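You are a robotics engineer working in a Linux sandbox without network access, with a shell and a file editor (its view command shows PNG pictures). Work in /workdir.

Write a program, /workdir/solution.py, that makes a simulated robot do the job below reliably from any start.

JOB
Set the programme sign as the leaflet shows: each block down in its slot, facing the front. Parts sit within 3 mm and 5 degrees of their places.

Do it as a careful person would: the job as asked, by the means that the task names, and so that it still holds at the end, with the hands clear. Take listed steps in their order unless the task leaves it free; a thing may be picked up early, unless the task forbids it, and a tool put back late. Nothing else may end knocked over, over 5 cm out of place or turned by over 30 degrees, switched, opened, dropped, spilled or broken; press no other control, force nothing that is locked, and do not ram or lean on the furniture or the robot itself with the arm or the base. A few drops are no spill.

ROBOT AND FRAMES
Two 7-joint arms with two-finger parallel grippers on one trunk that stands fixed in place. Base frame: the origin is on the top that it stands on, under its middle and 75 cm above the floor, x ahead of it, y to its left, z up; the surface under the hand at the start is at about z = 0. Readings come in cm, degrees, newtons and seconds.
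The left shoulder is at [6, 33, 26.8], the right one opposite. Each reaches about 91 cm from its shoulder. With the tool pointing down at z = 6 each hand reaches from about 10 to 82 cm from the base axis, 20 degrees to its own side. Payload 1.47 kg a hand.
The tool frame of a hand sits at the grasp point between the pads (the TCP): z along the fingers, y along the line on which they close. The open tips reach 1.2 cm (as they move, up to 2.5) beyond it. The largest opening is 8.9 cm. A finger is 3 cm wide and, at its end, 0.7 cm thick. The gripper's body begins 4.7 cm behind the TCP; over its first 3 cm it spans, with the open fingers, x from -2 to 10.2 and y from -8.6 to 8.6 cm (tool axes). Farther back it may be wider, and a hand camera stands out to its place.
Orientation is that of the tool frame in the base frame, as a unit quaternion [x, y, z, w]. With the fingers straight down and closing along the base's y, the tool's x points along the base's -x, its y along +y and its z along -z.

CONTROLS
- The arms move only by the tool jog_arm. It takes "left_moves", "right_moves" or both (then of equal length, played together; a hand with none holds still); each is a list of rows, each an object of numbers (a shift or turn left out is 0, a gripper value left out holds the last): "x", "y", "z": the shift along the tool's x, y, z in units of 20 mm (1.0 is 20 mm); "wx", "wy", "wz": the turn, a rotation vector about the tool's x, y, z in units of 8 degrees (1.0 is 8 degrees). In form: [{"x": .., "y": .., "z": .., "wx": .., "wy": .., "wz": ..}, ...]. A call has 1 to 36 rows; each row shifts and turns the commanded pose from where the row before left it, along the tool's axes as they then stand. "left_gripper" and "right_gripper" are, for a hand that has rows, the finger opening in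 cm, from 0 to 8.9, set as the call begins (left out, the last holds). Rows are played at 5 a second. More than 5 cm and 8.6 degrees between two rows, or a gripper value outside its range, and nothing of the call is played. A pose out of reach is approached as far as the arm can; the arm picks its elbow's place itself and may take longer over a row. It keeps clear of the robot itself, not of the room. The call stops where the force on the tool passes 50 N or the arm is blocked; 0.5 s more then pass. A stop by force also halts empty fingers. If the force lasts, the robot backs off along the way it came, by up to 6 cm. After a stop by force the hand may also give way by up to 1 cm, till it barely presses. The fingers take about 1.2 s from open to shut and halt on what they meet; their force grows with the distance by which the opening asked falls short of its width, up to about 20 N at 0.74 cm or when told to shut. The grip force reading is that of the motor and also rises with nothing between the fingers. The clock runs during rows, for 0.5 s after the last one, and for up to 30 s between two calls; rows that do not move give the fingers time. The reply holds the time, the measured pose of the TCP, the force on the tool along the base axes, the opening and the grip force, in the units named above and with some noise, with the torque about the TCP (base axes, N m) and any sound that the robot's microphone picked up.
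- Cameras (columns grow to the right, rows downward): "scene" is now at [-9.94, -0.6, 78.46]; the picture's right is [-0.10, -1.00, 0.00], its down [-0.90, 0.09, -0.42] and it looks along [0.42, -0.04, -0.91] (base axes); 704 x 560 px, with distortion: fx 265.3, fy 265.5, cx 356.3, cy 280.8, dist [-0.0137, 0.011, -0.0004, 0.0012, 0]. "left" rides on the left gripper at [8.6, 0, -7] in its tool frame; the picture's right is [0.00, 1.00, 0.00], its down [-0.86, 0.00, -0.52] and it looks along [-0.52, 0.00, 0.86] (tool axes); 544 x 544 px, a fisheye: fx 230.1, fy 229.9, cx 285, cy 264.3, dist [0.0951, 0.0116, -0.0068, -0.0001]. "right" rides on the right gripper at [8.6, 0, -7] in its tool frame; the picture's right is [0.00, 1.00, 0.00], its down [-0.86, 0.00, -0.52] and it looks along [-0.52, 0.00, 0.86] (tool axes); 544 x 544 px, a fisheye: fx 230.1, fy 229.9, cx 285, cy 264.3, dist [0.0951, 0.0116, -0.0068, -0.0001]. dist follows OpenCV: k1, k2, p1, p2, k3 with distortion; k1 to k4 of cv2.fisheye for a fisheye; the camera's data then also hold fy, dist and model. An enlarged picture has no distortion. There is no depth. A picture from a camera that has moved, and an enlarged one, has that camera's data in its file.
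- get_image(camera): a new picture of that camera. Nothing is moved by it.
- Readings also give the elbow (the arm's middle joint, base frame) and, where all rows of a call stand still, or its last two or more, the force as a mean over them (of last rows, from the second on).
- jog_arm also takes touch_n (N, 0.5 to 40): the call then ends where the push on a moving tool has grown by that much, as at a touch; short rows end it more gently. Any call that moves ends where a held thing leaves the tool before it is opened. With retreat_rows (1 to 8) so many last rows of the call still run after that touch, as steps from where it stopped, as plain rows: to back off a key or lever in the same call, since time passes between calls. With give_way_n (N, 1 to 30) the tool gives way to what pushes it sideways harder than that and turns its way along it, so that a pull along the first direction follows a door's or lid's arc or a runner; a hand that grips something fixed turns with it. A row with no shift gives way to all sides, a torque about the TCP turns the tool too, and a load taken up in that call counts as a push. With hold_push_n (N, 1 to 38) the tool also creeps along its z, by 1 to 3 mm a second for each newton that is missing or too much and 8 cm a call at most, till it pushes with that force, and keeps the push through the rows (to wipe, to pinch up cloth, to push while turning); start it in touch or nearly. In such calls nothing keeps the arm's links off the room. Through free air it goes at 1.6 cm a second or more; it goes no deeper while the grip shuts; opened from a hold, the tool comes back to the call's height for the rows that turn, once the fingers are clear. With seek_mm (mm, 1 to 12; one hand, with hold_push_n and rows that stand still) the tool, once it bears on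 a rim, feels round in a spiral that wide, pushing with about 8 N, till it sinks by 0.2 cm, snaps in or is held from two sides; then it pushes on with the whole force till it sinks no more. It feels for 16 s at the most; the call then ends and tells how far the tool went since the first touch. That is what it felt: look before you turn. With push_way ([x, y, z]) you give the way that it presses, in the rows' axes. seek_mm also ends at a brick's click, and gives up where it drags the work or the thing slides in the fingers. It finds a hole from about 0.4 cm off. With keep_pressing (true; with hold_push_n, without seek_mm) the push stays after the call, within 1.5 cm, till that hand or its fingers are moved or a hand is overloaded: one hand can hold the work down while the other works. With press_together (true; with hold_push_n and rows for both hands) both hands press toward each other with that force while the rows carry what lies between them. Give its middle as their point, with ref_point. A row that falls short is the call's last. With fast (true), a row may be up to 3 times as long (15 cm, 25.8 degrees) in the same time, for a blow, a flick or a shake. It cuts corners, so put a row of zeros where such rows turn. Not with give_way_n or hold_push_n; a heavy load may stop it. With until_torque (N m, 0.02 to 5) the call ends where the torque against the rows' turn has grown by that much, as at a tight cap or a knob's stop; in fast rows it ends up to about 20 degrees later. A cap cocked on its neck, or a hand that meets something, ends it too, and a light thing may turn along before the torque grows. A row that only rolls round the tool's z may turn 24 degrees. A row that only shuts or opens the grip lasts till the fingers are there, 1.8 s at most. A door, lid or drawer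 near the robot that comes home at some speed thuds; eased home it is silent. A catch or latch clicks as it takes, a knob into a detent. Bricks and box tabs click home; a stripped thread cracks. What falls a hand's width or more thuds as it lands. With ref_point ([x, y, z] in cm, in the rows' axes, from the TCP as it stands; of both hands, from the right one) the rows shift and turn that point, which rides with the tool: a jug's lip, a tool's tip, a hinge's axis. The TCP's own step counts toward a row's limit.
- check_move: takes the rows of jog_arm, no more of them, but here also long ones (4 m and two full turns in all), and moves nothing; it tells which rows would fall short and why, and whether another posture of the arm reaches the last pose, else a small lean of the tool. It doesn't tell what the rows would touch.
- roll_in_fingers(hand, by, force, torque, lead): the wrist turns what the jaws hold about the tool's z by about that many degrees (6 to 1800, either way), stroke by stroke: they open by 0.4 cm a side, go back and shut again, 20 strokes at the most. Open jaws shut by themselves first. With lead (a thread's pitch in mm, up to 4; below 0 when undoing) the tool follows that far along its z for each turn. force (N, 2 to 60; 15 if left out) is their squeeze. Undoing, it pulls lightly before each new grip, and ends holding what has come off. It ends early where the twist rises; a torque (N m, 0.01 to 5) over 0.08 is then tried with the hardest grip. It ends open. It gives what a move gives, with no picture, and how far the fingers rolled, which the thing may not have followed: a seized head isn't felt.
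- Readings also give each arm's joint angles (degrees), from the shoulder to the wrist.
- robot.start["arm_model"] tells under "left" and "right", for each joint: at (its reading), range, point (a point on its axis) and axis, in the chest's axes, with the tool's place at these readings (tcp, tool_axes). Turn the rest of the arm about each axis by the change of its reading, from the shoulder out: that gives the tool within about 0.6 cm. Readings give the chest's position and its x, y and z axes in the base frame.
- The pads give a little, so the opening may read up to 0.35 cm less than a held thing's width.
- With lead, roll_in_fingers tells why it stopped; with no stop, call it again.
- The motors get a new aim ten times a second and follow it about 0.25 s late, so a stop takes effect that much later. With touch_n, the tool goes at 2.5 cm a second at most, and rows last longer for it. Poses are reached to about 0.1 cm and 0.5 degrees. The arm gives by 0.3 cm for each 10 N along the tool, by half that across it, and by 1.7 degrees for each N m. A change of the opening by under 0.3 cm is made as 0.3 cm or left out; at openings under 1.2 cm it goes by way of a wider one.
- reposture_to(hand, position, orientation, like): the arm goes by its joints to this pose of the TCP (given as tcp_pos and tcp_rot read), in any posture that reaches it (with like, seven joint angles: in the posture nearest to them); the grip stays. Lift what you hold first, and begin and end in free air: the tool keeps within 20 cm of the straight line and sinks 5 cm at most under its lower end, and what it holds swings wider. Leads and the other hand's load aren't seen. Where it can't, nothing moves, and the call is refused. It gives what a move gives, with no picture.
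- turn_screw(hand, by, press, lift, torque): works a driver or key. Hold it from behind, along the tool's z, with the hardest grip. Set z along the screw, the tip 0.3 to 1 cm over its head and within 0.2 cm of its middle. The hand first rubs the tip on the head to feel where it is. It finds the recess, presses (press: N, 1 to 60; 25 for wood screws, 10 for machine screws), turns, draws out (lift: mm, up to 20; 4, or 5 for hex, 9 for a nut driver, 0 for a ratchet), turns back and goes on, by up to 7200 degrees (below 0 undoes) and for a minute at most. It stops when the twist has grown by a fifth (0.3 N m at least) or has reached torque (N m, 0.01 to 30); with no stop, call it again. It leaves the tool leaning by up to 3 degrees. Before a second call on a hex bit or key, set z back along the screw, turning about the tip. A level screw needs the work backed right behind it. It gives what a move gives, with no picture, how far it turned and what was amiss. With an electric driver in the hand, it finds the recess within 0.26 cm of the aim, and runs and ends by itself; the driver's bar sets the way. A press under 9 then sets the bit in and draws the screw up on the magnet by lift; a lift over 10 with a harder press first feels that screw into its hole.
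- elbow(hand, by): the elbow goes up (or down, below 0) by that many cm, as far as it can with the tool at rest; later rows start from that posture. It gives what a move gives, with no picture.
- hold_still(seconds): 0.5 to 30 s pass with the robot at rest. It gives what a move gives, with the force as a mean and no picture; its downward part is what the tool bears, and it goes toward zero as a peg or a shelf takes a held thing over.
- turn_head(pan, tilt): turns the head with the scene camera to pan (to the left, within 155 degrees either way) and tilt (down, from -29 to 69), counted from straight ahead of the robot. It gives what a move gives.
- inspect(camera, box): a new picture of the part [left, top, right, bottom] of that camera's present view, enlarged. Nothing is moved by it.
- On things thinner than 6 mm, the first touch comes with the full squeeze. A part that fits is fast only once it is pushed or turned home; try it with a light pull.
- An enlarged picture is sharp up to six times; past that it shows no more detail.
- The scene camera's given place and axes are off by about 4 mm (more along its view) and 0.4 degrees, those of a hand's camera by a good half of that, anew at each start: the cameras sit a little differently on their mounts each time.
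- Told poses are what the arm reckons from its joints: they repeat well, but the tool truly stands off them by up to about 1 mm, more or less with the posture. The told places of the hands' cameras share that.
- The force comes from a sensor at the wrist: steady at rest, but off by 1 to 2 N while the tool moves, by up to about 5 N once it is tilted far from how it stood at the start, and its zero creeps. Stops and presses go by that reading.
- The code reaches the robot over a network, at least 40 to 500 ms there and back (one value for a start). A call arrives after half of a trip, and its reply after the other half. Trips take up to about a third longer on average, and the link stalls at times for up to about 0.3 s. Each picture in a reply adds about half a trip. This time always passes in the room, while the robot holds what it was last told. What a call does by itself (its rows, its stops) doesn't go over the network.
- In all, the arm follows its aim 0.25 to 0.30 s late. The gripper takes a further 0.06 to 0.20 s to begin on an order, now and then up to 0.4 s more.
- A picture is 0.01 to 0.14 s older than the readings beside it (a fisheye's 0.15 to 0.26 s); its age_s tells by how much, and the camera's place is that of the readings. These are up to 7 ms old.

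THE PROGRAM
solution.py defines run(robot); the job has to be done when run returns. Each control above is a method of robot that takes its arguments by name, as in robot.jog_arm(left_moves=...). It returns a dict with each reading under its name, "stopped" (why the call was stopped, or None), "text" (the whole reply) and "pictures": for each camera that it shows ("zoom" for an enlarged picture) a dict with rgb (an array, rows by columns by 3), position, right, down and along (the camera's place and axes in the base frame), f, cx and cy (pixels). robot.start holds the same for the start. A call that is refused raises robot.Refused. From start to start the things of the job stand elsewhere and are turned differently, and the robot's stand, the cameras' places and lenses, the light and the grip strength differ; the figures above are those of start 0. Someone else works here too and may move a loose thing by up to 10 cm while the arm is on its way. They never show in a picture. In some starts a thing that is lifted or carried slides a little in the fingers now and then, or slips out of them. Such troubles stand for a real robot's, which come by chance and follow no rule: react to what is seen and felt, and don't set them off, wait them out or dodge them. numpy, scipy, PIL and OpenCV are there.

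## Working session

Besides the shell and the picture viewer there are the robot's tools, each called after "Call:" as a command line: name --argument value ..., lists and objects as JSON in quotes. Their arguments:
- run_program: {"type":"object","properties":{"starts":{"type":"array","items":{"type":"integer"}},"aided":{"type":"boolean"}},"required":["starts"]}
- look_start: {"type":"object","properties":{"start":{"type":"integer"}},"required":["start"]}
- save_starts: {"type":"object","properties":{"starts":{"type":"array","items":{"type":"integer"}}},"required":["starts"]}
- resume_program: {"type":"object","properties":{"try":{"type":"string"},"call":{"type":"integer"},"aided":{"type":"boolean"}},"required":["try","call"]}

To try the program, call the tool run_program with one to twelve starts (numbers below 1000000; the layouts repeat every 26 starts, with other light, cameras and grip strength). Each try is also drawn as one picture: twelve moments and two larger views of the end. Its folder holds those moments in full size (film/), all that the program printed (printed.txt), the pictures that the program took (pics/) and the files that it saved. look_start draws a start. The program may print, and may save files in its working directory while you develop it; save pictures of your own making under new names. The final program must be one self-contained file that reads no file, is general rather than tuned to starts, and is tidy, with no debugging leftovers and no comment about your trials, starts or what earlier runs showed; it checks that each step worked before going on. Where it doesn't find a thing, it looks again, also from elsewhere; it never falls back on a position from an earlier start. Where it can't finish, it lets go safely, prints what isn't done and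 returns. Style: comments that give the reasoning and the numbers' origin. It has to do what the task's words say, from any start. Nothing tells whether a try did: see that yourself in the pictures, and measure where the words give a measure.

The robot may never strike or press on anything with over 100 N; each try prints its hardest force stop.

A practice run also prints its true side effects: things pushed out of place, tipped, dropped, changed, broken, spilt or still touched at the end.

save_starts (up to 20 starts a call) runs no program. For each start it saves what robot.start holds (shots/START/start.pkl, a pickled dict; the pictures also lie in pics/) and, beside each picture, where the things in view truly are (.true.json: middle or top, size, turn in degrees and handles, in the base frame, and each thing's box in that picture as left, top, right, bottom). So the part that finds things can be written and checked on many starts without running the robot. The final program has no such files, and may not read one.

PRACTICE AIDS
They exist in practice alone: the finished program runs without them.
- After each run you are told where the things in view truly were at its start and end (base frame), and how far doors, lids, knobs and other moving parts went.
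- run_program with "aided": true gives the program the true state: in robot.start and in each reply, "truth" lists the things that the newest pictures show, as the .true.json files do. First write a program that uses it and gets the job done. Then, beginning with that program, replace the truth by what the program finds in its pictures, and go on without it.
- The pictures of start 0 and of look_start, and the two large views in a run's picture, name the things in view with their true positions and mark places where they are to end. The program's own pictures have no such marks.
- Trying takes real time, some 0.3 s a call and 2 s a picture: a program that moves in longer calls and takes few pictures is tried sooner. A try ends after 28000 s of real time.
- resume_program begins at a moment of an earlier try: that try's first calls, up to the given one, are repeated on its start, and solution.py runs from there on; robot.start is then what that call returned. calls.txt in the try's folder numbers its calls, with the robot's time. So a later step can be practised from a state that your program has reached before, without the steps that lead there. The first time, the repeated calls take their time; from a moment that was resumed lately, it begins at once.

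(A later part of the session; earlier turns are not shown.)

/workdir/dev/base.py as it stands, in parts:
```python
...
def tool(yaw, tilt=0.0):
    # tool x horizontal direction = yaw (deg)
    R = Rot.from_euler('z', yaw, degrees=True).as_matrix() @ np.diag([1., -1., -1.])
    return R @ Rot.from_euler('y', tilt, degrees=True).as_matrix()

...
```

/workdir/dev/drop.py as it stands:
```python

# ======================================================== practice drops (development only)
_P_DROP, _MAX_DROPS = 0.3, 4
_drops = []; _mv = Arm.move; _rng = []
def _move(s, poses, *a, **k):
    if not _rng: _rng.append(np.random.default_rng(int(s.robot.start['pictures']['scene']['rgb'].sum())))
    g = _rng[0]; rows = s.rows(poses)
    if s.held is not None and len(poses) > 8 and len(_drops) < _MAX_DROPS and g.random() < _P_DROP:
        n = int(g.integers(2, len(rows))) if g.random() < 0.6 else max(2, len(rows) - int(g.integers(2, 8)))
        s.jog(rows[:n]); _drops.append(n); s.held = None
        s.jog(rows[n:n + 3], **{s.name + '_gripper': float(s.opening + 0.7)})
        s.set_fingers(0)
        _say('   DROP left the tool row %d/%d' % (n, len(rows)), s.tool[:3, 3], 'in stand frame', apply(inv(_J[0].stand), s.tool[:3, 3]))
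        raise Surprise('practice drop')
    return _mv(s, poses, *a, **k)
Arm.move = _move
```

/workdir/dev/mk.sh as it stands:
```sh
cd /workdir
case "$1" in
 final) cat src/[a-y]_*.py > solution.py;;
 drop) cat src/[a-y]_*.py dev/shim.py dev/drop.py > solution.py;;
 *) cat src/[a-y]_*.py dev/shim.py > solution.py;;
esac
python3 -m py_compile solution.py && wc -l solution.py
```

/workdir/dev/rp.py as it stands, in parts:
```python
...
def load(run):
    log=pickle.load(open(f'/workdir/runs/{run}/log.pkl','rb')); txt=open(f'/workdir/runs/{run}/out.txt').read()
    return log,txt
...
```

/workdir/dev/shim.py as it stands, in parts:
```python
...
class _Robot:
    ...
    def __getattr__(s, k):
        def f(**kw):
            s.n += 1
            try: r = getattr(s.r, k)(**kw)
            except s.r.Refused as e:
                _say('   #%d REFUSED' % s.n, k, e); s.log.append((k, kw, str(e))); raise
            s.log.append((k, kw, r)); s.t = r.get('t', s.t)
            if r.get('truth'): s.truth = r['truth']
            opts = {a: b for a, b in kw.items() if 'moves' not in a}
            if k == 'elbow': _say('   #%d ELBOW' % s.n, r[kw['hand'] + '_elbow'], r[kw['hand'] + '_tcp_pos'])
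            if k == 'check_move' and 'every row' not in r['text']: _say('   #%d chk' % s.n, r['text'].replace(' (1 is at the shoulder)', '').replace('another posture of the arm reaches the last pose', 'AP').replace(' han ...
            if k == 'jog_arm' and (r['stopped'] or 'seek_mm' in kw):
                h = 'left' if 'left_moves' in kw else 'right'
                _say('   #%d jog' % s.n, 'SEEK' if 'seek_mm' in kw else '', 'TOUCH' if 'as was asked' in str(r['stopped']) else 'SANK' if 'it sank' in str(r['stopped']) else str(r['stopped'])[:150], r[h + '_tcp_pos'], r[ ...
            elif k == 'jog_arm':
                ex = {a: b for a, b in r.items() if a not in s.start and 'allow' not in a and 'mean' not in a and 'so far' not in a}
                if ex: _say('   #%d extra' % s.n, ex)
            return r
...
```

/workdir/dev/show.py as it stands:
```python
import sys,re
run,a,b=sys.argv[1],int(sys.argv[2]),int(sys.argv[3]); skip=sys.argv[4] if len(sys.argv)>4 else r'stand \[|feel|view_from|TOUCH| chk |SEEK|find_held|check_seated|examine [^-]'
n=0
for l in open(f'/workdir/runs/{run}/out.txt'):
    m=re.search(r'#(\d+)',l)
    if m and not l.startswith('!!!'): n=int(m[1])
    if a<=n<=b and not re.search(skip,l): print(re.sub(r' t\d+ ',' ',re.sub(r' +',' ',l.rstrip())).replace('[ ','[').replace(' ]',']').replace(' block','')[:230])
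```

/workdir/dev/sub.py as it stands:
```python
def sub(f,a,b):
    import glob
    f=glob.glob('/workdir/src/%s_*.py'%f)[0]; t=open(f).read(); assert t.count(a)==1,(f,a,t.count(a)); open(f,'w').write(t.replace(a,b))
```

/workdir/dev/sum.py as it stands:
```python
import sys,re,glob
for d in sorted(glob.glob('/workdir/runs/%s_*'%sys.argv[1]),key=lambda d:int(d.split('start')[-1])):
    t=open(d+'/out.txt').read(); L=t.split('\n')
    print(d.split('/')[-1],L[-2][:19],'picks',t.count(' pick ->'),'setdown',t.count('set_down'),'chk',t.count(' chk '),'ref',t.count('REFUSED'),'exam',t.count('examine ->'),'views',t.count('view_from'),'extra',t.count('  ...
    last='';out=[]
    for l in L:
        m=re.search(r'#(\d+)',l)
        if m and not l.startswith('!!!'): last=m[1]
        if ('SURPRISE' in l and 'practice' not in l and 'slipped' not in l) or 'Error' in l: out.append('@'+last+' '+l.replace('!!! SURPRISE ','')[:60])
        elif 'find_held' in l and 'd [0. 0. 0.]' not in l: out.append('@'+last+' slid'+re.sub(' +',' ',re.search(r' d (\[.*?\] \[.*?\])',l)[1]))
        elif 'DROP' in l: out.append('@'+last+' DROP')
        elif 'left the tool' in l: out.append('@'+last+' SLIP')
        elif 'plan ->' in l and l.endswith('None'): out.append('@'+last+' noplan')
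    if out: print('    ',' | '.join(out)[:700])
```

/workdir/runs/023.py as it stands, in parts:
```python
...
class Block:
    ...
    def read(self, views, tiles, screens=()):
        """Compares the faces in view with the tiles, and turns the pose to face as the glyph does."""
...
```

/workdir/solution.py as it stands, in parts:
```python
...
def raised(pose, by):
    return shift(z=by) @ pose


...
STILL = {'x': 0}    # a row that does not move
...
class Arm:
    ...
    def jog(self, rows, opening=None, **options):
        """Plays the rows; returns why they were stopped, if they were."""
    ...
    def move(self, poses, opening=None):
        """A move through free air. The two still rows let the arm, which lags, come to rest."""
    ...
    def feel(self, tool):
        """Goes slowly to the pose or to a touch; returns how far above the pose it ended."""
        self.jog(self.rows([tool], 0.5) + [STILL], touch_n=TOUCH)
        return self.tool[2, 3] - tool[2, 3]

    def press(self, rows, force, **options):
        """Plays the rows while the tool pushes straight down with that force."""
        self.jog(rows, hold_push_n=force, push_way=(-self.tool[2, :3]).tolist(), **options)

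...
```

```bash
cd /workdir; export OMP_NUM_THREADS=1; python3 dev/sum.py 023 | cut -c1-260; python3 - <<'E'
import pickle,re,numpy as np
np.set_printoptions(precision=1,suppress=True,linewidth=200)
for run in ['023_start33','023_start40','022_start2']:
    L=pickle.load(open(f'runs/{run}/log.pkl','rb')); n=0
    for l in open(f'runs/{run}/out.txt'):
        m=re.search(r'#(\d+)',l)
        if m and not l.startswith('!!!'): n=int(m[1])
        if 'did not get through' in l:
            h='left' if 'left' in l else 'right'
            print(run,n)
            for k in range(n,n+8):
                a,kw,r=L[k]
                if isinstance(r,dict) and h+'_tcp_pos' in r and a!='inspect': print('  ',k,a,len(kw.get(h+'_moves',[])),r[h+'_tcp_pos'],r[h+'_joint angles'],r[h+'_elbow'], re.findall(r'(?:short|reach)[^\n]{0,120}',r['text'])[:1])
                else: print('  ',k,a, r['text'][:100] if a=='check_move' else '')
E
```

```text
023_start30 calls 721 real 580  picks 26 setdown 6 chk 20 ref 0 exam 4 views 8 extra 0
     @137 DROP | @356 DROP | @404 there is no place to set the block down | @404 there is no place to set the block down
023_start33 calls 719 real 523  picks 24 setdown 4 chk 27 ref 0 exam 5 views 11 extra 1
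     @186 the right hand did not get through (None) | @240 DROP | @519 DROP | @591 SLIP
023_start37 calls 487 real 351  picks 18 setdown 0 chk 0 ref 0 exam 1 views 2 extra 0
     @159 SLIP
023_start40 calls 816 real 669  picks 24 setdown 4 chk 4 ref 0 exam 11 views 38 extra 2
     @92 the right hand did not get through (None) | @394 the left hand did not get through (None) | @473 DROP | @731 DROP
023_start43 calls 589 real 453  picks 22 setdown 3 chk 0 ref 0 exam 3 views 6 extra 0
     @60 DROP | @107 DROP
023_start49 calls 477 real 383  picks 17 setdown 0 chk 0 ref 0 exam 0 views 0 extra 0
023_start33 186
   186 jog_arm 3 [17.96, 16.99, 7.35] [67.2, 28.9, 11.9, 103.4, -9.6, 61.1, -6.6] [12.21, -15.4, 49.99] []
   187 jog_arm 4 [17.94, 17.01, 7.35] [67.2, 28.8, 12.0, 103.4, -9.7, 61.0, -6.5] [12.21, -15.4, 49.99] []
   188 jog_arm 4 [17.78, 16.27, 10.55] [66.8, 26.2, 12.6, 101.6, -8.7, 67.4, -7.3] [11.8, -16.38, 50.81] []
   189 jog_arm 7 [13.38, -1.92, 24.02] [64.8, -30.8, 10.0, 142.9, 5.8, 67.7, -19.4] [0.68, -42.2, 54.61] []
   190 reposture_to 0 [46.2, -46.76, 29.0] [70.1, -44.1, -65.9, 115.1, -39.6, 87.1, -1.7] [4.11, -52.32, 49.42] []
   191 get_image 
   192 inspect 
   193 inspect 
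023_start40 92
   92 jog_arm 3 [30.87, 8.99, 6.1] [62.1, 16.9, -3.0, 126.5, 2.8, 34.3, 5.0] [12.6, -21.2, 53.3] []
   93 jog_arm 4 [30.86, 9.02, 6.11] [62.2, 16.9, -3.0, 126.4, 2.7, 34.3, 5.2] [12.6, -21.2, 53.3] []
   94 jog_arm 3 [30.74, 8.26, 9.31] [61.9, 12.7, -3.1, 125.4, 2.0, 41.2, 5.5] [11.69, -22.9, 54.19] []
   95 jog_arm 7 [22.33, -5.53, 24.03] [62.3, -30.3, -2.5, 142.9, -1.6, 67.3, 8.9] [1.4, -42.2, 54.69] []
   96 reposture_to 0 [46.2, -46.8, 29.02] [70.2, -43.9, -66.1, 115.0, -39.4, 87.1, -1.8] [4.09, -52.32, 49.39] []
   97 get_image 
   98 inspect 
   99 inspect 
023_start40 394
   394 jog_arm 3 [31.83, 1.08, 11.1] [27.4, 0.3, 11.6, 140.6, 43.0, 46.1, 58.2] [10.2, 29.61, 56.1] []
   395 jog_arm 4 [31.85, 1.08, 11.12] [27.4, 0.3, 11.6, 140.6, 43.0, 46.1, 58.2] [10.2, 29.61, 56.1] []
   396 jog_arm 4 [31.16, 1.21, 14.36] [26.9, -4.2, 11.3, 139.4, 39.9, 52.4, 62.7] [8.2, 30.69, 56.39] []
   397 jog_arm 6 [25.9, 7.92, 24.01] [25.1, -33.0, 22.5, 142.7, 13.0, 68.7, 90.9] [-5.6, 36.2, 53.99] []
   398 reposture_to 0 [46.2, 46.94, 28.93] [70.3, -44.0, -66.3, 114.8, -39.4, 87.2, -2.0] [4.19, 52.31, 49.4] []
   399 get_image 
   400 inspect 
   401 inspect 
022_start2 91
   91 jog_arm 10 [13.25, -20.05, 14.06] [78.0, 10.5, 3.7, 123.9, 3.4, 32.2, -12.1] [7.92, 22.71, 54.7] ['reach, approached as far as the arm can: row 7 (row 7: the arm would meet the other arm; short by 1.7 cm and 1.0 degrees)']
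   92 jog_arm 8 [13.25, -20.02, 14.2] [77.9, 10.1, 3.8, 124.2, 3.5, 32.0, -12.2] [7.8, 22.81, 54.7] ['reach, approached as far as the arm can: row 1 (row 1: the arm would meet the other arm; short by 2.8 cm and 0.0 degrees)']
   93 reposture_to 0 [46.22, 46.78, 28.97] [70.1, -44.1, -66.0, 115.2, -39.6, 86.9, -1.7] [4.07, 52.39, 49.3] []
   94 get_image 
   95 inspect 
   96 inspect 
   97 inspect 
   98 reposture_to 0 [46.21, 46.75, 28.97] [70.0, -44.1, -65.9, 115.2, -39.6, 86.9, -1.7] [4.07, 52.39, 49.3] []
```

```bash
cd /workdir; python3 dev/brief.py 023_start30 | cut -c1-900;  python3 dev/brief.py 023_start40 | cut -c1-900; grep -n -B12 -A6 "no place" runs/023_start30/out.txt | cut -c1-220
```

```text
137 DROP | 158 ex _ FD(22.7,-12.1,3.5)30 q.97 | 164 _ rw2.6>up(12.0,16.5,2.3)86 | 187 ex 1 DOWN(12.0,16.5,2.3)-95 q.88 | 191 1 lw1.2>side(9.0,-16.5,1.3)-179 | 214 1 rw1.2>up(10.0,-13.5,2.3)32 | 231 1 lw1.2>SLOT | 
356 DROP | 376 ex T FU(32.2,20.5,1.6)96 q.98 | 380 T lw4.6>FU(12.5,-13.5,0.6)177 | 399 T rw2.6>up(13.0,-17.0,2.3)171 | 404 !there is no place to set the block do | 404 !there is no place to set the block do | 441 ex T FU(12.6,-13.8,0.6)177 q.90 | 463 T lw2.6>FU(37.0,7.5,0.6)80 | 481 T lw2.6>up(12.0,16.0,2.3)-105 | 498 T rw1.2>SLOT
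92 !the right hand did not get through (N | 110 ex ? up(30.9,9.2,3.9)-134 q.91 | 114 ? lw1.2>up(16.0,11.0,2.3)45 | 136 ex E up(16.0,11.0,2.3)43 q.87 | 140 E lw1.2>SLOT | 394 !the left hand did not get through (No | 412 ex K up(31.8,0.7,7.9)-133 q.95 | 
473 DROP | 528 ex ? up(26.4,27.9,3.2)87 q1 | 539 ex ? up(29.1,-28.1,3.2)89 q1 | 550 ex ? up(18.7,30.8,3.1)89 q.96 | 641 ex _ side(36.1,0.5,1.3)60 q.83 | 677 ex ? up(26.4,27.9,3.2)87 q1 | 688 ex ? up(29.1,-28.1,3.2)89 q1 | 699 ex ? up(18.7,30.8,3.2)89 q.98 | 703 _ lw4.6>side(37.0,-12.5,1.3)-124 | 722 _ rw1.2>up(13.5,12.0,2.3)-17 | 
731 DROP | 748 ex : FU(40.0,-8.1,0.6)7 q.97 | 752 : rw2.6>FU(9.0,16.5,0.6)169 | 774 : lw2.6>up(11.0,13.5,2.3)4 | 791 : rw1.2>SLOT
139-#375 t661 view_from -> [32.21 20.56  1.5 ] az 186 ('left', '[26.73 15.11 12.47] [150.9   0.  180. ]')
140-#376 t661 examine -> T@[32.25 20.51  1.55] [  5.7   0.7 -90.1]F q0.98 | true letter t block [32.3, 20.5, 1.5] yaw 6.0 tilt 90
141-#380 t673 plan -> (1, 0) T@[32.25 20.51  1.55] [  5.7   0.7 -90.1]F q0.98 ('left', 'w4.6', '[ 0.42 -2.09  0.  ] [179.3   0.  -90. ]', '[ 12.5 -13.5   0.6] [ 86.7   0.  -90. ]', 'tilt 0')
142-#384 t680 feel -> err [-0.01  0.03  0.04]
143-#386 t684 pick -> T@[32.28 20.56  1.54] [  5.5   0.8 -90.1]F q0.98 w4.60 | true letter t block [32.3, 20.6, 1.5] yaw 6.0 tilt 90
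144-   #390 jog  TOUCH [12.6, -13.11, 3.15] [0.0, 0.2, 1.5] 4.6 {}
145-#390 t694 feel -> err [ 0.01 -0.08 -1.4 ]
146-#392 t698 set_down -> [ 12.5 -13.5   0.6] [ 86.7   0.  -90. ]
147-   #397 chk right: row 18 (row 18: the arm would meet the robot's body; short by 4.9 cm and 0.0 degrees; AP)
148-#399 t707 plan -> (1, 0) T@[ 12.5 -13.5   0.6] [ 86.7   0.  -90. ]F q0.98 ('right', 'w2.6', '[ 0.   -2.15  1.27] [-90.  30.   0.]', '[ 13.  -17.    2.3] [171.4   0.    0. ]', 'tilt 60')
149-#403 t716 feel -> err [-0.02 -0.01  0.01]
150-#404 t718 pick -> T@[ 12.45 -13.66   0.59] [ 87.2  -0.  -90.1]F q0.98 w2.60 | true letter t block [12.5, -13.7, 0.6] yaw 87.0 tilt 90
151:!!! SURPRISE there is no place to set the block down
152:!!! SURPRISE there is no place to set the block down
153-   #405 jog  TOUCH [11.18, -13.6, 2.72] [-0.9, 0.2, 0.5] 2.6 {}
154-#405 t735 feel -> err [ 0.19  0.   -0.12]
155-   stand [24.67 -4.83 -0.07] [-75.5  -0.1   0.1] q0.99
156-#414 t745 survey -> [24.62 -4.81  0.  ] [-75.4   0.    0. ] filled 8 spots 1004: : L K S 0 ? ? 3 ? A T@[ 12.49 -13.92   0.6 ] [ 86.    0.  -89.9]F q0.69 9
157-#414 t745 examine T@[ 12.49 -13.92   0.6 ] [ 86.    0.  -89.9]F q0.69
158-#418 t755 view_from -> [ 12.49 -13.92   0.6 ] az 86 ('right', '[ 8.05 -7.58 11.71] [ 50.8   0.  179.9]')
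```

```bash
cd /workdir; export OMP_NUM_THREADS=1; python3 - <<'E'
import pickle,re,numpy as np
np.set_printoptions(precision=2,suppress=True,linewidth=200)
from scipy.spatial.transform import Rotation as R
for run,n,h in [('023_start33',186,'right'),('023_start40',92,'right'),('023_start40',394,'left')]:
    L=pickle.load(open(f'runs/{run}/log.pkl','rb'))
    print(run)
    for k in range(n-3,n+3):
        a,kw,r=L[k]
        if a=='jog_arm':
            print(' ',k,[{a:round(b,2) for a,b in x.items() if abs(b)>.005} for x in kw[h+'_moves']][:2],len(kw[h+'_moves']),{a:b for a,b in kw.items() if 'moves' not in a and 'way' not in a},r['t'],r[h+'_tcp_pos'],R.from_quat(r[h+'_tcp_rot']).as_euler('ZYX',degrees=True),r[h+'_wrist_force'],r[h+'_grip_width'],str(r['stopped'])[:90])
    print(L[n+2][2]['text'][:700])
E
python3 dev/show.py 023_start40 84 140 'zzz' | cut -c1-200
```

```text
023_start33
  183 [{'x': 0.06, 'z': 0.24}, {'x': 0.06, 'z': 0.24}] 11 {'touch_n': 4.0} 290.6 [17.95, 17.26, 8.66] [  90.18   15.03 -179.89] [-0.6, -0.1, -0.7] 1.22 None
  184 [{'y': 0.02, 'wx': -0.02, 'wy': -0.03, 'wz': -0.02}, {}] 3 {} 291.9 [17.94, 17.27, 8.66] [ 90.06  15.61 179.84] [-0.4, -0.2, -0.6] 1.22 None
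  185 [{'x': 0.06, 'y': 0.01, 'z': 0.23, 'wy': 0.01, 'wz': -0.01}, {'x': 0.06, 'y': 0.01, 'z': 0.23, 'wy': 0.01, 'wz': -0.01}] 5 {'touch_n': 4.0} 293.5 [18.06, 17.33, 7.32] [  90.69   15.43 -179.74] [-0.6, -0.5, 0.2] 1.22 stopped in row 5 (right hand): the force on the tool changed by as much as was asked; the 
  186 [{}, {}] 3 {'hold_push_n': 8, 'seek_mm': 4} 310.8 [17.96, 16.99, 7.35] [ 90.49  12.58 179.97] [4.2, 12.2, 4.8] 1.22 None
  187 [{}, {}] 4 {'right_gripper': 2.2} 313.1 [17.94, 17.01, 7.35] [ 90.48  12.66 179.89] [-0.4, 0.0, -0.4] 2.2 None
  188 [{'x': -0.22, 'z': -0.98}, {'x': -0.22, 'z': -0.98}] 4 {} 314.6 [17.78, 16.27, 10.55] [  90.63   14.54 -179.51] [-0.4, -0.1, -0.7] 2.2 None
t: 314.6
left_tcp_pos: [46.19, 46.88, 28.96]
left_tcp_rot: [0.99, -0.139, 0.001, 0.0]
left_wrist_force: [-0.2, -0.6, -0.5]
left_mean force: [-0.19, -0.53, -0.48]
left_moment: [0.09, -0.01, -0.01]
left_grip_width: 3.61
left_grasp_force: 0.1
left_joint angles: [69.9, -43.6, -66.1, 115.1, -39.2, 86.8, -2.2]
left_elbow: [4.1, 52.2, 49.5]
right_tcp_pos: [17.78, 16.27, 10.55]
right_tcp_rot: [0.698, 0.705, -0.092, 0.087]
right_wrist_force: [-0.4, -0.1, -0.7]
right_mean force: [-0.44, -0.33, -0.42]
right_moment: [-0.04, -0.07, 0.01]
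right_grip_width: 2.2
right_grasp_force: 0.1
right_joint angles: [66.8, 26.2, 12.6, 101.6, -8.7, 67.4, -7.3]
right_elbow: [11.8, -16.38, 50.81]
right joints allow a turn
023_start40
  89 [{'z': 0.23}, {'z': 0.23}] 11 {'touch_n': 4.0} 162.0 [30.96, 9.27, 7.78] [  52.1    -0.31 -179.89] [0.4, 0.0, 0.5] 1.2 None
  90 [{'x': -0.04, 'z': -0.01, 'wx': -0.01, 'wy': -0.04, 'wz': -0.01}, {}] 3 {} 163.5 [30.87, 9.24, 7.78] [ 52.1    0.41 179.95] [0.6, 0.0, 0.5] 1.2 None
  91 [{'y': 0.01, 'z': 0.24, 'wy': 0.01}, {'y': 0.01, 'z': 0.24, 'wy': 0.01}] 5 {'touch_n': 4.0} 165.2 [30.94, 9.21, 6.98] [  52.36    0.1  -179.95] [0.4, 0.1, 0.6] 1.2 stopped in row 4 (right hand): the force on the tool changed by as much as was asked; the 
  92 [{}, {}] 3 {'hold_push_n': 8, 'seek_mm': 4} 183.3 [30.87, 8.99, 6.1] [  51.93   -2.29 -178.95] [2.5, 9.9, 6.9] 1.2 None
  93 [{}, {}] 4 {'right_gripper': 2.2} 185.9 [30.86, 9.02, 6.11] [  51.93   -2.24 -179.05] [0.6, 0.0, 0.7] 2.21 None
  94 [{'x': 0.08, 'y': -0.03, 'z': -2.0}, {}] 3 {} 187.4 [30.74, 8.26, 9.31] [  51.95   -0.61 -179.28] [0.6, 0.0, 0.8] 2.21 None
t: 187.4
left_tcp_pos: [46.19, 46.81, 28.98]
left_tcp_rot: [0.99, -0.14, -0.002, -0.001]
left_wrist_force: [0.0, 0.1, 0.1]
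left_mean force: [0.06, 0.22, 0.08]
left_moment: [-0.02, 0.0, 0.01]
left_grip_width: 2.81
left_grasp_force: 0.1
left_joint angles: [70.4, -43.7, -66.3, 114.8, -39.3, 87.3, -2.0]
left_elbow: [4.2, 52.2, 49.51]
right_tcp_pos: [30.74, 8.26, 9.31]
right_tcp_rot: [0.899, 0.438, 0.002, -0.008]
right_wrist_force: [0.6, 0.0, 0.8]
right_mean force: [0.35, -0.03, 1.03]
right_moment: [0.0, 0.09, 0.0]
right_grip_width: 2.21
right_grasp_force: 0.0
right_joint angles: [61.9, 12.7, -3.1, 125.4, 2.0, 41.2, 5.5]
right_elbow: [11.69, -22.9, 54.19]
right joints allow a turn about the tool'
023_start40
  391 [{'x': 0.12, 'z': 0.21}, {'x': 0.12, 'z': 0.21}] 10 {'touch_n': 4.0} 724.7 [31.96, 1.03, 12.72] [ 52.23  29.64 179.82] [0.0, 0.4, 0.3] 1.2 None
  392 [{'x': -0.01, 'z': 0.01, 'wx': 0.03, 'wy': -0.03, 'wz': 0.01}, {}] 3 {} 726.3 [32.0, 1.03, 12.73] [  51.88   30.14 -179.91] [-0.2, 0.3, 0.3] 1.2 None
  393 [{'x': 0.11, 'z': 0.21, 'wx': -0.01, 'wy': 0.01, 'wz': -0.01}, {'x': 0.11, 'z': 0.21, 'wx': -0.01, 'wy': 0.01, 'wz': -0.01}] 5 {'touch_n': 4.0} 727.9 [31.98, 1.0, 12.08] [  51.84   29.96 -179.87] [0.6, 0.4, 0.5] 1.2 stopped in row 3 (left hand): the force on the tool changed by as much as was asked; the c
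  394 [{}, {}] 3 {'hold_push_n': 8, 'seek_mm': 4} 746.0 [31.83, 1.08, 11.1] [ 51.18  29.5  178.43] [7.6, -0.7, 10.1] 1.2 None
  395 [{}, {}] 4 {'left_gripper': 2.2} 748.5 [31.85, 1.08, 11.12] [ 51.18  29.5  178.43] [0.3, 0.2, 0.4] 2.21 None
  396 [{'x': -0.49, 'y': 0.02, 'z': -0.87}, {'x': -0.49, 'y': 0.02, 'z': -0.87}] 4 {} 750.2 [31.16, 1.21, 14.36] [  51.5    29.69 -179.96] [0.1, 0.3, 0.4] 2.21 None
t: 750.2
left_tcp_pos: [31.16, 1.21, 14.36]
left_tcp_rot: [0.871, 0.42, -0.231, 0.111]
left_wrist_force: [0.1, 0.3, 0.4]
left_mean force: [-0.17, 0.39, 0.61]
left_moment: [-0.04, -0.02, 0.02]
left_grip_width: 2.21
left_grasp_force: 0.1
left_joint angles: [26.9, -4.2, 11.3, 139.4, 39.9, 52.4, 62.7]
left_elbow: [8.2, 30.69, 56.39]
right_tcp_pos: [46.19, -46.72, 29.05]
right_tcp_rot: [0.99, 0.141, 0.0, 0.001]
right_wrist_force: [1.3, 0.4, 1.2]
right_mean force: [1.39, 0.38, 1.29]
right_moment: [-0.05, 0.2, 0.0]
right_grip_width: 2.81
right_grasp_force: 0.1
right_joint angles: [70.1, -43.7, -66.0, 115.0, -39.2, 87.1, -2.1]
right_elbow: [4.2, -52.2, 49.49]
left joints allow a turn about the tool'
#86 find_held d [0. 0. 0.] [-0. 0. -0.] | true letter e [25.2, 5.6, 10.3] yaw -127.0 tilt 1 est [25.23 5.6 10.28]
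#89 feel -> err [0.07 0.01 0.02]
 #91 jog TOUCH [30.94, 9.21, 6.98] [0.4, 0.1, 0.6] 1.2 {}
#91 feel -> err [0.01 0.03 -1.08]
 #92 jog SEEK None [30.87, 8.99, 6.1] [2.5, 9.9, 6.9] 1.2 {'the right tool went since the ': [-0.08, -0.24, 0.04]}
!!! SURPRISE the right hand did not get through (None)
 stand [26.52 -0.91 0.02] [-127.9 -0.1 0.] q0.96
#101 survey -> [26.56 -0.88 0.] [-127.8 0. 0.] filled 1 spots 1553: : L 0 S K T ? ? E@[31.11 9.25 3.46] [-127.6 -0. 0.]F q0.89 : 1 0 1 9 A A 0 3 ?
#101 examine E@[31.11 9.25 3.46] [-127.6 -0. 0.]F q0.89
#104 view_from -> [31.11 9.25 3.46] az 142 ('left', '[23.41 8.98 14.5] [107.4 0.3 179.9]')
#109 view_from -> [31.11 9.25 3.46] az 322 ('left', '[38.89 9.56 14.44] [-72.6 0.1 -179.8]')
#110 examine -> ?@[30.85 9.17 3.89] [-133.6 0.3 1.8]P q0.91 | true letter e [30.9, 9.1, 3.9] yaw -128.0 tilt 0
#114 plan -> (0, 1) ?@[30.85 9.17 3.89] [-133.6 0.3 1.8]P q0.91 ('left', 'w1.2', '[-0.01 -0. 2.21] [-180. 0.3 0.]', '[16. 11. 2.3] [45. 0. 0.]', 'tilt 2')
#118 feel -> err [0.09 0.11 0.04]
#120 pick -> ?@[30.88 9.16 3.89] [-128.7 0.4 1.7]P q0.91 w1.20 | true letter e [30.8, 9.2, 3.9] yaw -128.0 tilt 1
 #124 jog TOUCH [16.03, 11.06, 4.44] [0.2, 0.7, 1.0] 1.2 {}
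#124 feel -> err [0. 0.02 -0.96]
#126 set_down -> [16. 11. 2.3] [45. 0. 0.]
#126 examine ?@[16. 11. 2.3] [45. 0. 0.]F q0.91
#130 view_from -> [16. 11. 2.3] az -45 ('left', '[23.73 10.34 13.32] [-79.9 0.2 -180.]')
#135 view_from -> [16. 11. 2.3] az 135 ('left', '[15.29 18.66 13.33] [169.7 -0. 179.8]')
#136 examine -> E@[15.99 11.02 2.3] [42.9 0. 0.6]F q0.87 | true letter e [16.0, 11.0, 2.3] yaw 45.0 tilt 0
#140 plan -> (0, 1) E@[15.99 11.02 2.3] [42.9 0. 0.6]F q0.87 ('left', 'w1.2', '[-0. 0. 2.2] [180. 0. 0.]', 'SLOT', 'tilt 1')
```

```bash
cd /workdir; export OMP_NUM_THREADS=1; cat > dev/seeks.py <<'E'
import re,glob,sys,numpy as np
np.set_printoptions(precision=2,suppress=True,linewidth=200)
rows=[];ns=0;nos=[]
for f in sorted(glob.glob('runs/0*_start*/out.txt')):
    if not sys.argv[1]<=f[5:8]<=sys.argv[2]: continue
    T=open(f).read().split('\n')
    for i,l in enumerate(T):
        if 'SEEK' in l:
            e=re.search(r'err \[(.*?)\]',T[i-1]); t=re.search(r'\[(.*?)\] \[(.*?)\]',T[i-2]); m=re.search(r'SEEK (.*?) \[(.*?)\] \[(.*?)\].*?: \[(.*?)\]',l)
            if not(e and t and m): print('??',f,l[:150]); continue
            F=np.array(m[3].split(','),float); w=np.array(m[4].split(','),float)
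            rows.append((m[1][:30],np.linalg.norm(np.array(e[1].split(),float)),float(t[1].split(',')[2])-float(m[2].split(',')[2]),np.hypot(*F[:2]),np.hypot(*w[:2]),w[2],f[5:-8],l.split()[0]))
        if 'check_seated ->' in l: ns+=1
print(ns,'seated',len(rows),'seeks')
for k in set(r[0] for r in rows):
    A=np.array([r[1:6] for r in rows if r[0]==k]); print(k,len(A)); print(np.percentile(A,[0,2,10,50,90,98,100],axis=0).T)
for r in rows:
    if r[0]!='SANK': print(r[0],np.array(r[1:6]),*r[6:])
E
python3 dev/seeks.py 016 023 | head -90
```

```text
623 seated 386 seeks
None 63
[[ 0.57  0.99  1.14  1.32  4.05  4.13  4.43]
 [-0.03  0.05  0.11  0.96  1.06  1.17  1.23]
 [ 0.36  0.64  1.2   3.57 12.51 14.86 15.53]
 [ 0.01  0.02  0.05  0.17  0.46  0.74  1.8 ]
 [-1.22 -0.74 -0.19 -0.01  0.02  0.04  0.06]]
SANK 323
[[ 0.56  1.08  1.17  1.26  1.37  1.53  1.64]
 [-0.02  0.87  0.94  1.    1.06  1.1   1.15]
 [ 0.    0.1   0.28  0.71  1.39  2.38  3.61]
 [ 0.    0.03  0.06  0.12  0.18  0.23  0.27]
 [-1.12 -1.08 -1.03 -0.99  0.02  0.04  0.06]]
None [ 1.22  0.96  2.62  0.19 -0.01] 016_start16 #123
None [ 1.31  1.01 10.07  0.23  0.01] 016_start16 #148
None [ 1.42  1.08  0.85  0.2  -0.06] 016_start16 #326
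None [1.19 0.96 6.   0.2  0.01] 016_start22 #474
None [1.55 0.98 6.13 0.09 0.  ] 016_start23 #378
None [1.22 0.95 3.47 0.05 0.01] 016_start23 #428
None [1.3  0.97 3.57 0.19 0.  ] 016_start3 #97
None [ 1.16  0.92 13.31  0.11  0.01] 016_start3 #252
None [ 1.41  0.99  2.47  0.08 -0.01] 016_start3 #479
None [ 4.43  0.63  1.64  0.42 -0.44] 016_start4 #536
None [ 3.85  0.08  2.94  0.33 -0.04] 016_start4 #545
None [ 3.97  0.08  3.57  0.24 -0.05] 016_start4 #627
None [ 3.9   0.07  1.14  0.07 -0.08] 016_start4 #636
None [ 3.87  0.08  2.67  0.01 -0.06] 016_start4 #645
None [ 4.05  0.1   2.8   0.26 -0.09] 016_start4 #671
None [ 3.91  0.05  2.6   0.44 -0.03] 016_start4 #680
None [ 3.87  0.17  3.42  0.35 -0.13] 016_start4 #689
None [ 4.05  0.14  2.21  0.51 -0.1 ] 016_start4 #713
None [ 4.04  1.23  0.92  1.8  -1.22] 016_start4 #722
None [ 4.08  0.27  1.71  0.69 -0.21] 016_start4 #731
None [ 4.12  0.16  3.11  0.46 -0.11] 016_start4 #755
None [ 4.05  0.45  2.82  0.5  -0.39] 016_start4 #764
None [ 4.13  0.22  1.43  0.16 -0.19] 016_start4 #773
None [ 4.07  0.24  2.28  0.42 -0.18] 016_start4 #797
None [ 4.02  0.4   3.82  0.58 -0.32] 016_start4 #806
None [ 4.12  0.14  0.73  0.13 -0.12] 016_start4 #815
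None [1.21 0.94 0.61 0.12 0.03] 016_start4 #1264
None [ 1.22  0.86  9.01  0.75 -0.83] 018_start13 #411
None [1.28 0.96 6.   0.19 0.02] 018_start15 #663
None [ 1.39  1.06  2.46  0.08 -0.01] 018_start16 #107
None [ 1.66  0.96 15.53  0.13  0.02] 018_start16 #320
None [ 1.32  1.09  3.71  0.27 -0.1 ] 018_start16 #1207
None [1.1  0.94 8.73 0.03 0.  ] 018_start17 #117
None [ 1.29  0.97 12.54  0.08  0.  ] 018_start17 #190
None [ 1.25  1.02  2.8   0.05 -0.01] 018_start17 #733
None [ 1.43  1.01  1.44  0.01 -0.01] 018_start22 #756
None [ 1.5   1.08 12.39  0.27 -0.01] 018_start23 #775
None [1.43 0.97 2.1  0.05 0.02] 018_start23 #1151
None [1.11 0.96 7.79 0.16 0.02] 018_start23 #1396
None [ 1.3   1.01  2.76  0.15 -0.02] 018_start7 #540
None [1.16 0.95 9.9  0.13 0.  ] 019_start14 #114
None [1.32 1.01 3.09 0.07 0.  ] 019_start23 #251
None [ 1.29  0.9  13.27  0.31  0.04] 019_start9 #97
None [ 1.25  1.    7.76  0.16 -0.02] 019_start9 #363
None [1.19 0.96 8.45 0.19 0.02] 020_start17 #317
None [1.34 0.98 0.36 0.05 0.  ] 020_start17 #710
None [1.23 0.91 0.76 0.2  0.04] 020_start5 #328
None [ 1.27  1.09  6.53  0.12 -0.04] 020_start6 #410
None [ 1.42  0.88 10.    0.21  0.06] 020_start6 #585
None [1.39 1.05 6.37 0.3  0.01] 020_start8 #569
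None [ 1.24  1.01  2.4   0.04 -0.01] 022_start0 #343
None [0.96 0.82 7.41 0.17 0.  ] 022_start0 #538
None [ 1.41  1.19  1.78  0.05 -0.02] 022_start0 #610
None [1.24 1.   3.61 0.08 0.  ] 022_start12 #675
None [ 1.26  0.96 15.35  0.18  0.01] 022_start19 #317
None [1.14 1.   6.64 0.1  0.  ] 022_start2 #402
None [ 1.87  0.97 11.16  0.06  0.  ] 022_start21 #267
None [ 1.11  0.95 12.74  0.13  0.  ] 022_start3 #130
None [ 0.57 -0.03 12.9   0.39  0.02] 023_start33 #186
None [ 1.08  0.88 10.21  0.25  0.04] 023_start40 #92
None [1.26 0.98 7.63 0.23 0.01] 023_start40 #394
None [1.18 0.96 2.97 0.15 0.  ] 023_start49 #245
None [ 1.24  1.    4.7   0.15 -0.02] 023_start49 #417
```

```bash
cd /workdir; export OMP_NUM_THREADS=1; cd dev; python3 - <<'E'
from sub import sub
sub('e','''            if arm.feel(raised(tool, -0.3)) > 0.55:
                arm.press([STILL] * 3, 8, seek_mm=4)
''','''            # Its rounded edge may guide it in. Only failing that does it feel round, which in the slot tugs the stand.
            if arm.feel(raised(tool, -0.3)) > 0.55:
                arm.press([STILL] * 4, 8)
            if arm.tool[2, 3] - tool[2, 3] > 0.5:
                arm.press([STILL] * 3, 8, seek_mm=4)
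''')
sub('e','''        arm.move([raised(arm.tool, 4)])
        arm.move([raised(arm.tool, 2)], 2''','''        arm.jog(arm.rows([raised(arm.tool, 4)]) + [STILL])  # after a press it may end a little aside
        arm.move([raised(arm.tool, 2)], 2''')
E
python3 - <<'E'
s=open('/workdir/dev/shim.py').read()
s=s.replace("if k == 'jog_arm' and (r['stopped'] or 'seek_mm' in kw):","if k == 'jog_arm' and (r['stopped'] or 'hold_push_n' in kw):").replace("'SEEK' if 'seek_mm' in kw else ''","'SEEK' if 'seek_mm' in kw else 'PRESS' if 'hold_push_n' in kw else ''")
open('/workdir/dev/shim.py','w').write(s)
E
cd ..; sh dev/mk.sh; cp solution.py runs/024.py; awk 'length>120{print FILENAME":"FNR": "length}' src/*.py
```

```text
1626 solution.py
```

Call:
run_program --starts '[42,29,43,66]' --aided true

```text
start 42: the program ran to its end; ended at 803 s after 482 calls; force stops 0; side effects: none; picture: runs/024_start42/film.png
truly, at the start (base frame, cm): stepped sign stand middle [23.8, -0.5, 3.4], turned 163.0 degrees; letter t block middle [22.7, 23.0, 3.2], turned -84.0 degrees; letter a block middle [21.7, -30.7, 3.2], turned -81.0 degrees; letter l block middle [28.8, 38.2, 3.2], turned -84.0 degrees; letter k block middle [21.6, 34.6, 3.2], turned -84.0 degrees; letter s block middle [37.1, 30.3, 3.2], turned -84.0 degrees; number nine block middle [30.5, -38.1, 3.2], turned -81.0 degrees; colon block middle [22.7, -36.4, 3.2], turned -81.0 degrees; number three block middle [27.8, -20.9, 3.2], turned -81.0 degrees; number zero block middle [36.6, -28.4, 3.2], turned -81.0 degrees; letter t block middle [37.7, 24.5, 3.2], turned -84.0 degrees; letter e block middle [29.3, 32.4, 3.2], turned -84.0 degrees; letter a block middle [20.8, -25.0, 3.2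], turned -81.0 degrees; number one block middle [33.4, -21.3, 3.2], turned -95.0 degrees; number one block middle [37.5, -34.1, 3.2], turned -81.0 degrees; colon block middle [30.5, 20.9, 3.2], turned -84.0 degrees
truly, at the end (base frame, cm): stepped sign stand middle [23.8, -0.5, 3.4], turned 163.0 degrees; letter t block middle [35.9, -7.7, 7.9], turned 163.0 degrees; letter a block middle [33.0, -6.8, 7.9], turned 163.0 degrees; letter l block middle [30.1, -5.9, 7.9], turned 163.0 degrees; letter k block middle [27.2, -5.0, 7.9], turned 163.0 degrees; letter s block middle [24.3, -4.0, 7.9], turned 162.0 degrees; number nine block middle [18.5, -2.2, 7.9], turned 163.0 degrees; colon block middle [15.6, -1.3, 7.9], turned 163.0 degrees; number three block middle [12.6, -0.4, 7.9], turned 162.0 degrees; number zero block middle [9.8, 0.5, 7.9], turned 163.0 degrees; letter t block middle [37.7, -2.0, 3.9], turned 163.0 degrees; letter e block middle [34.8, -1.1, 3.9], turned 163.0 degrees; letter a block middle [31.9, -0.1, 3.9], turned 163.0 degrees; number one block middle [23.2, 2.6, 3.9], turned 163.0 degrees; number one block middle [20.3, 3.5, 3.9], turned 163.0 degrees; colon block middle [17.3, 4.4, 3.9], turned 163.0 degrees
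The sign is set.

start 29: the program ran to its end; ended at 850 s after 506 calls; force stops 0; side effects: none; picture: runs/024_start29/film.png
truly, at the start (base frame, cm): stepped sign stand middle [29.4, -9.9, 3.4], turned -84.0 degrees; letter t block middle [23.3, 14.6, 3.2], turned -90.0 degrees; letter a block middle [20.5, -41.1, 3.2], turned -90.0 degrees; letter l block middle [30.8, 29.1, 3.2], turned -90.0 degrees; letter k block middle [23.3, 26.2, 3.2], turned -90.0 degrees; letter s block middle [38.3, 20.4, 3.2], turned -90.0 degrees; number nine block middle [28.0, -49.8, 3.2], turned -90.0 degrees; colon block middle [20.5, -46.9, 3.2], turned -90.0 degrees; number three block middle [28.0, -32.4, 3.2], turned -90.0 degrees; number zero block middle [35.5, -41.1, 3.2], turned -90.0 degrees; letter t block middle [38.3, 14.6, 3.2], turned -90.0 degrees; letter e block middle [30.8, 23.3, 3.2], turned -90.0 degrees; letter a block middle [20.5, -35.3, 3.2], turned -90.0 degrees; number one block middle [35.5, -35.3, 3.2], turned -90.0 degrees; number one block middle [35.5, -46.9, 3.2], turned -90.0 degrees; colon block middle [30.8, 11.7, 3.2], turned -90.0 degrees
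truly, at the end (base frame, cm): stepped sign stand middle [29.3, -9.8, 3.4], turned -84.0 degrees; letter t block middle [25.1, 3.5, 3.9], turned -84.0 degrees; letter a block middle [31.4, 1.1, 7.9], turned -84.0 degrees; letter l block middle [31.7, -1.9, 7.9], turned -85.0 degrees; letter k block middle [32.0, -5.0, 7.9], turned -84.0 degrees; letter s block middle [32.4, -8.0, 7.9], turned -84.0 degrees; number nine block middle [33.0, -14.0, 7.9], turned -84.0 degrees; colon block middle [33.3, -17.1, 7.9], turned -83.0 degrees; number three block middle [33.7, -20.1, 7.9], turned -84.0 degrees; number zero block middle [27.7, -20.8, 3.9], turned -84.0 degrees; letter t block middle [31.1, 4.1, 7.9], turned -84.0 degrees; letter e block middle [25.4, 0.4, 3.9], turned -84.0 degrees; letter a block middle [25.7, -2.6, 3.9], turned -84.0 degrees; number one block middle [26.7, -11.7, 3.9], turned -84.0 degrees; number one block middle [27.1, -14.7, 3.9], turned -84.0 degrees; colon block middle [27.4, -17.7, 3.9], turned -84.0 degrees
The sign is set.

start 43: the program ran to its end; ended at 719 s after 480 calls; force stops 0; side effects: none; picture: runs/024_start43/film.png
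truly, at the start (base frame, cm): stepped sign stand middle [24.9, -3.5, 3.4], turned -145.0 degrees; letter t block middle [18.7, 25.3, 3.2], turned -90.0 degrees; letter a block middle [22.0, -31.2, 3.2], turned -90.0 degrees; letter l block middle [26.1, 39.9, 3.2], turned -90.0 degrees; letter k block middle [18.6, 36.9, 3.2], turned -90.0 degrees; letter s block middle [33.7, 31.2, 3.2], turned -90.0 degrees; number nine block middle [29.5, -39.9, 3.2], turned -90.0 degrees; colon block middle [22.0, -37.0, 3.2], turned -90.0 degrees; number three block middle [29.5, -22.5, 3.2], turned -90.0 degrees; number zero block middle [37.0, -31.2, 3.2], turned -90.0 degrees; letter t block middle [33.7, 25.4, 3.2], turned -90.0 degrees; letter e block middle [26.2, 34.1, 3.2], turned -90.0 degrees; letter a block middle [22.0, -25.4, 3.2], turned -90.0 degrees; number one block middle [37.0, -25.4, 3.2], turned -90.0 degrees; number one block middle [37.0, -37.0, 3.2], turned -90.0 degrees; colon block middle [26.3, 22.5, 3.2], turned -90.0 degrees
truly, at the end (base frame, cm): stepped sign stand middle [24.9, -3.5, 3.4], turned -145.0 degrees; letter t block middle [38.0, 1.8, 7.9], turned -145.0 degrees; letter a block middle [35.5, 0.0, 7.9], turned -145.0 degrees; letter l block middle [33.0, -1.7, 7.9], turned -145.0 degrees; letter k block middle [30.5, -3.5, 7.9], turned -145.0 degrees; letter s block middle [28.0, -5.3, 7.9], turned -145.0 degrees; number nine block middle [23.0, -8.8, 7.9], turned -145.0 degrees; colon block middle [20.5, -10.6, 7.9], turned -145.0 degrees; number three block middle [18.0, -12.3, 7.9], turned -145.0 degrees; number zero block middle [12.0, -9.1, 3.9], turned -145.0 degrees; letter t block middle [34.5, 6.7, 3.9], turned -145.0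 degrees; letter e block middle [32.0, 5.0, 3.9], turned -145.0 degrees; letter a block middle [29.5, 3.2, 3.9], turned -145.0 degrees; number one block middle [22.1, -2.1, 3.9], turned -145.0 degrees; number one block middle [19.6, -3.9, 3.9], turned -145.0 degrees; colon block middle [17.1, -5.6, 3.9], turned -145.0 degrees
The sign is set.

start 66: the program ran to its end; ended at 788 s after 472 calls; force stops 0; side effects: none; picture: runs/024_start66/film.png
truly, at the start (base frame, cm): stepped sign stand middle [26.5, -1.0, 3.4], turned -128.0 degrees; letter t block middle [18.9, 25.0, 3.2], turned -90.0 degrees; letter a block middle [21.6, -31.0, 3.2], turned -90.0 degrees; letter l block middle [26.4, 39.5, 3.2], turned -90.0 degrees; letter k block middle [18.9, 36.6, 3.2], turned -90.0 degrees; letter s block middle [33.9, 30.8, 3.2], turned -90.0 degrees; number nine block middle [29.1, -39.7, 3.2], turned -90.0 degrees; colon block middle [21.6, -36.8, 3.2], turned -90.0 degrees; number three block middle [29.1, -22.3, 3.2], turned -90.0 degrees; number zero block middle [36.6, -31.0, 3.2], turned -90.0 degrees; letter t block middle [33.9, 25.0, 3.2], turned -90.0 degrees; letter e block middle [26.4, 33.7, 3.2], turned -90.0 degrees; letter a block middle [21.6, -25.2, 3.2], turned -90.0 degrees; number one block middle [36.6, -25.2, 3.2], turned -90.0 degrees; number one block middle [36.6, -36.8, 3.2], turned -90.0 degrees; colon block middle [26.4, 22.1, 3.2], turned -90.0 degrees
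truly, at the end (base frame, cm): stepped sign stand middle [26.5, -1.0, 3.4], turned -128.0 degrees; letter t block middle [37.5, 7.9, 7.9], turned -128.0 degrees; letter a block middle [35.6, 5.5, 7.9], turned -128.0 degrees; letter l block middle [33.7, 3.1, 7.9], turned -128.0 degrees; letter k block middle [31.8, 0.7, 7.9], turned -128.0 degrees; letter s block middle [29.9, -1.8, 7.9], turned -128.0 degrees; number nine block middle [26.2, -6.5, 7.9], turned -127.0 degrees; colon block middle [24.4, -8.9, 7.9], turned -129.0 degrees; number three block middle [22.4, -11.3, 7.9], turned -128.0 degrees; number zero block middle [15.9, -10.1, 3.9], turned -128.0 degrees; letter t block middle [32.7, 11.6, 3.9], turned -128.0 degrees; letter e block middle [30.8, 9.2, 3.9], turned -128.0 degrees; letter a block middle [29.0, 6.8, 3.9], turned -128.0 degrees; number one block middle [23.4, -0.4, 3.9], turned -128.0 degrees; number one block middle [21.5, -2.8, 3.9], turned -128.0 degrees; colon block middle [19.5, -5.3, 3.9], turned -128.0 degrees
The sign is set.
```

```bash
cd /workdir; export OMP_NUM_THREADS=1; python3 dev/sum.py 024 | cut -c1-200; for s in 42 29 43 66; do echo $s $(grep -c PRESS runs/024_start$s/out.txt) $(grep -c 'SEEK SANK' runs/024_start$s/out.txt) $(grep -c 'SEEK None' runs/024_start$s/out.txt); done; grep -h -B2 -A1 PRESS runs/024_start42/out.txt | grep -v feel | grep -v '^--' | cut -c1-150 | head -40; grep -h -B3 'SEEK None' runs/024_*/out.txt | cut -c1-170; grep -h survey runs/024_start42/out.txt | cut -c1-300
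```

```text
024_start29 calls 506 real 354  picks 17 setdown 0 chk 0 ref 0 exam 1 views 4 extra 0
024_start42 calls 482 real 339  picks 17 setdown 0 chk 0 ref 0 exam 1 views 3 extra 0
024_start43 calls 480 real 318  picks 17 setdown 0 chk 0 ref 0 exam 0 views 0 extra 0
024_start66 calls 472 real 334  picks 17 setdown 0 chk 0 ref 0 exam 0 views 0 extra 0
42 7 4 0
29 14 11 1
43 13 12 0
66 10 7 1
   #157 jog  TOUCH [23.21, 2.58, 7.09] [-0.8, -0.1, -0.3] 1.2 {}
   #158 jog PRESS None [23.22, 2.64, 6.12] [-2.2, -2.5, 8.7] 1.2 {}
#162 t271 check_seated -> [ 0.03  0.06 -0.08] [0.2 0.1 0.2] q1.00
   #205 jog  TOUCH [17.33, 4.44, 7.18] [-0.1, 0.1, 0.2] 1.2 {}
   #206 jog PRESS None [17.36, 4.39, 6.15] [2.9, 0.8, 2.7] 1.2 {}
#210 t351 check_seated -> [ 0.04 -0.02 -0.06] [ 0.  -0.1  0. ] q1.00
   #228 jog  TOUCH [14.47, 5.32, 6.84] [0.0, -0.3, -0.2] 1.2 {}
   #229 jog PRESS None [14.5, 5.22, 6.09] [-0.9, 3.6, 11.4] 1.2 {}
#233 t387 check_seated -> [ 0.03  0.04 -0.07] [ 0.  -0.1 -0.1] q1.00
   #276 jog  TOUCH [36.01, -7.67, 11.16] [-0.7, 0.3, 0.6] 1.2 {}
   #277 jog PRESS None [36.02, -7.64, 11.16] [-3.1, -1.8, 7.6] 1.2 {}
   #278 jog SEEK SANK [35.93, -7.67, 10.15] [-0.3, 0.6, 0.5] 1.2 {'the right tool went since the ': [-0.11, -0.03, -1.01]}
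   #349 jog  TOUCH [27.2, -4.84, 11.16] [-0.1, -0.2, 0.5] 1.2 {}
   #350 jog PRESS None [27.18, -4.85, 11.12] [-1.8, -3.2, 7.5] 1.2 {}
   #351 jog SEEK SANK [27.06, -5.05, 10.1] [-0.3, 0.2, 1.6] 1.2 {'the right tool went since the ': [-0.11, -0.19, -1.02]}
   #445 jog  TOUCH [12.64, -0.35, 11.02] [0.4, -0.4, 0.8] 1.2 {}
   #446 jog PRESS None [12.62, -0.34, 11.01] [-0.9, -2.9, 5.8] 1.2 {}
   #447 jog SEEK SANK [12.59, -0.42, 10.03] [-0.1, 0.2, 0.9] 1.2 {'the right tool went since the ': [-0.05, -0.09, -0.97]}
   #470 jog  TOUCH [10.09, 0.52, 11.71] [0.3, -0.4, 0.8] 1.2 {}
   #471 jog PRESS None [10.09, 0.5, 11.67] [-1.3, -2.5, 6.2] 1.2 {}
   #472 jog SEEK SANK [9.99, 0.35, 10.69] [0.5, -0.3, 1.4] 1.2 {'the right tool went since the ': [-0.08, -0.13, -0.99]}
   #169 jog  TOUCH [27.16, -14.78, 7.04] [-0.7, 0.0, 0.9] 1.22 {}
#169 t280 feel -> err [-0.    0.01 -1.15]
   #170 jog PRESS None [27.14, -14.76, 7.01] [-2.8, -1.1, 5.6] 1.22 {}
   #171 jog SEEK None [27.05, -14.72, 6.04] [-3.1, 0.9, 8.1] 1.22 {'the right tool went since the ': [-0.07, 0.0, 0.01]}
--
   #359 jog  TOUCH [30.06, -1.78, 11.08] [-0.4, -0.1, 0.4] 1.19 {}
#359 t586 feel -> err [-0.09  0.07 -1.31]
   #360 jog PRESS None [30.03, -1.64, 10.61] [0.5, -0.4, -0.6] 1.19 {}
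   #361 jog SEEK None [30.02, -1.78, 10.08] [4.1, 2.5, 3.1] 1.19 {'the left tool went since the f': [-0.07, -0.05, 0.01]}
#53 t85 survey -> [23.85 -0.51  0.  ] [162.7   0.    0. ] filled 0 spots 1849: : T L 0 K T S ? ? E : 1 A 1@[ 33.46 -21.3    3.2 ] [-96.4  -0.    0. ]F q0.97 A 9 0 3 0 ?
#53 t85 survey -> [23.85 -0.51  0.  ] [162.7   0.    0. ] filled 0 spots 1849: : T L 0 K T S ? ? E : 1 A 1@[ 33.46 -21.3    3.2 ] [-96.4  -0.    0. ]F q0.97 A 9 0 3 0 ?
#482 t800 survey -> [23.94 -0.57  0.  ] [162.5   0.    0. ] filled 17 spots 1838: ? ? ?
```

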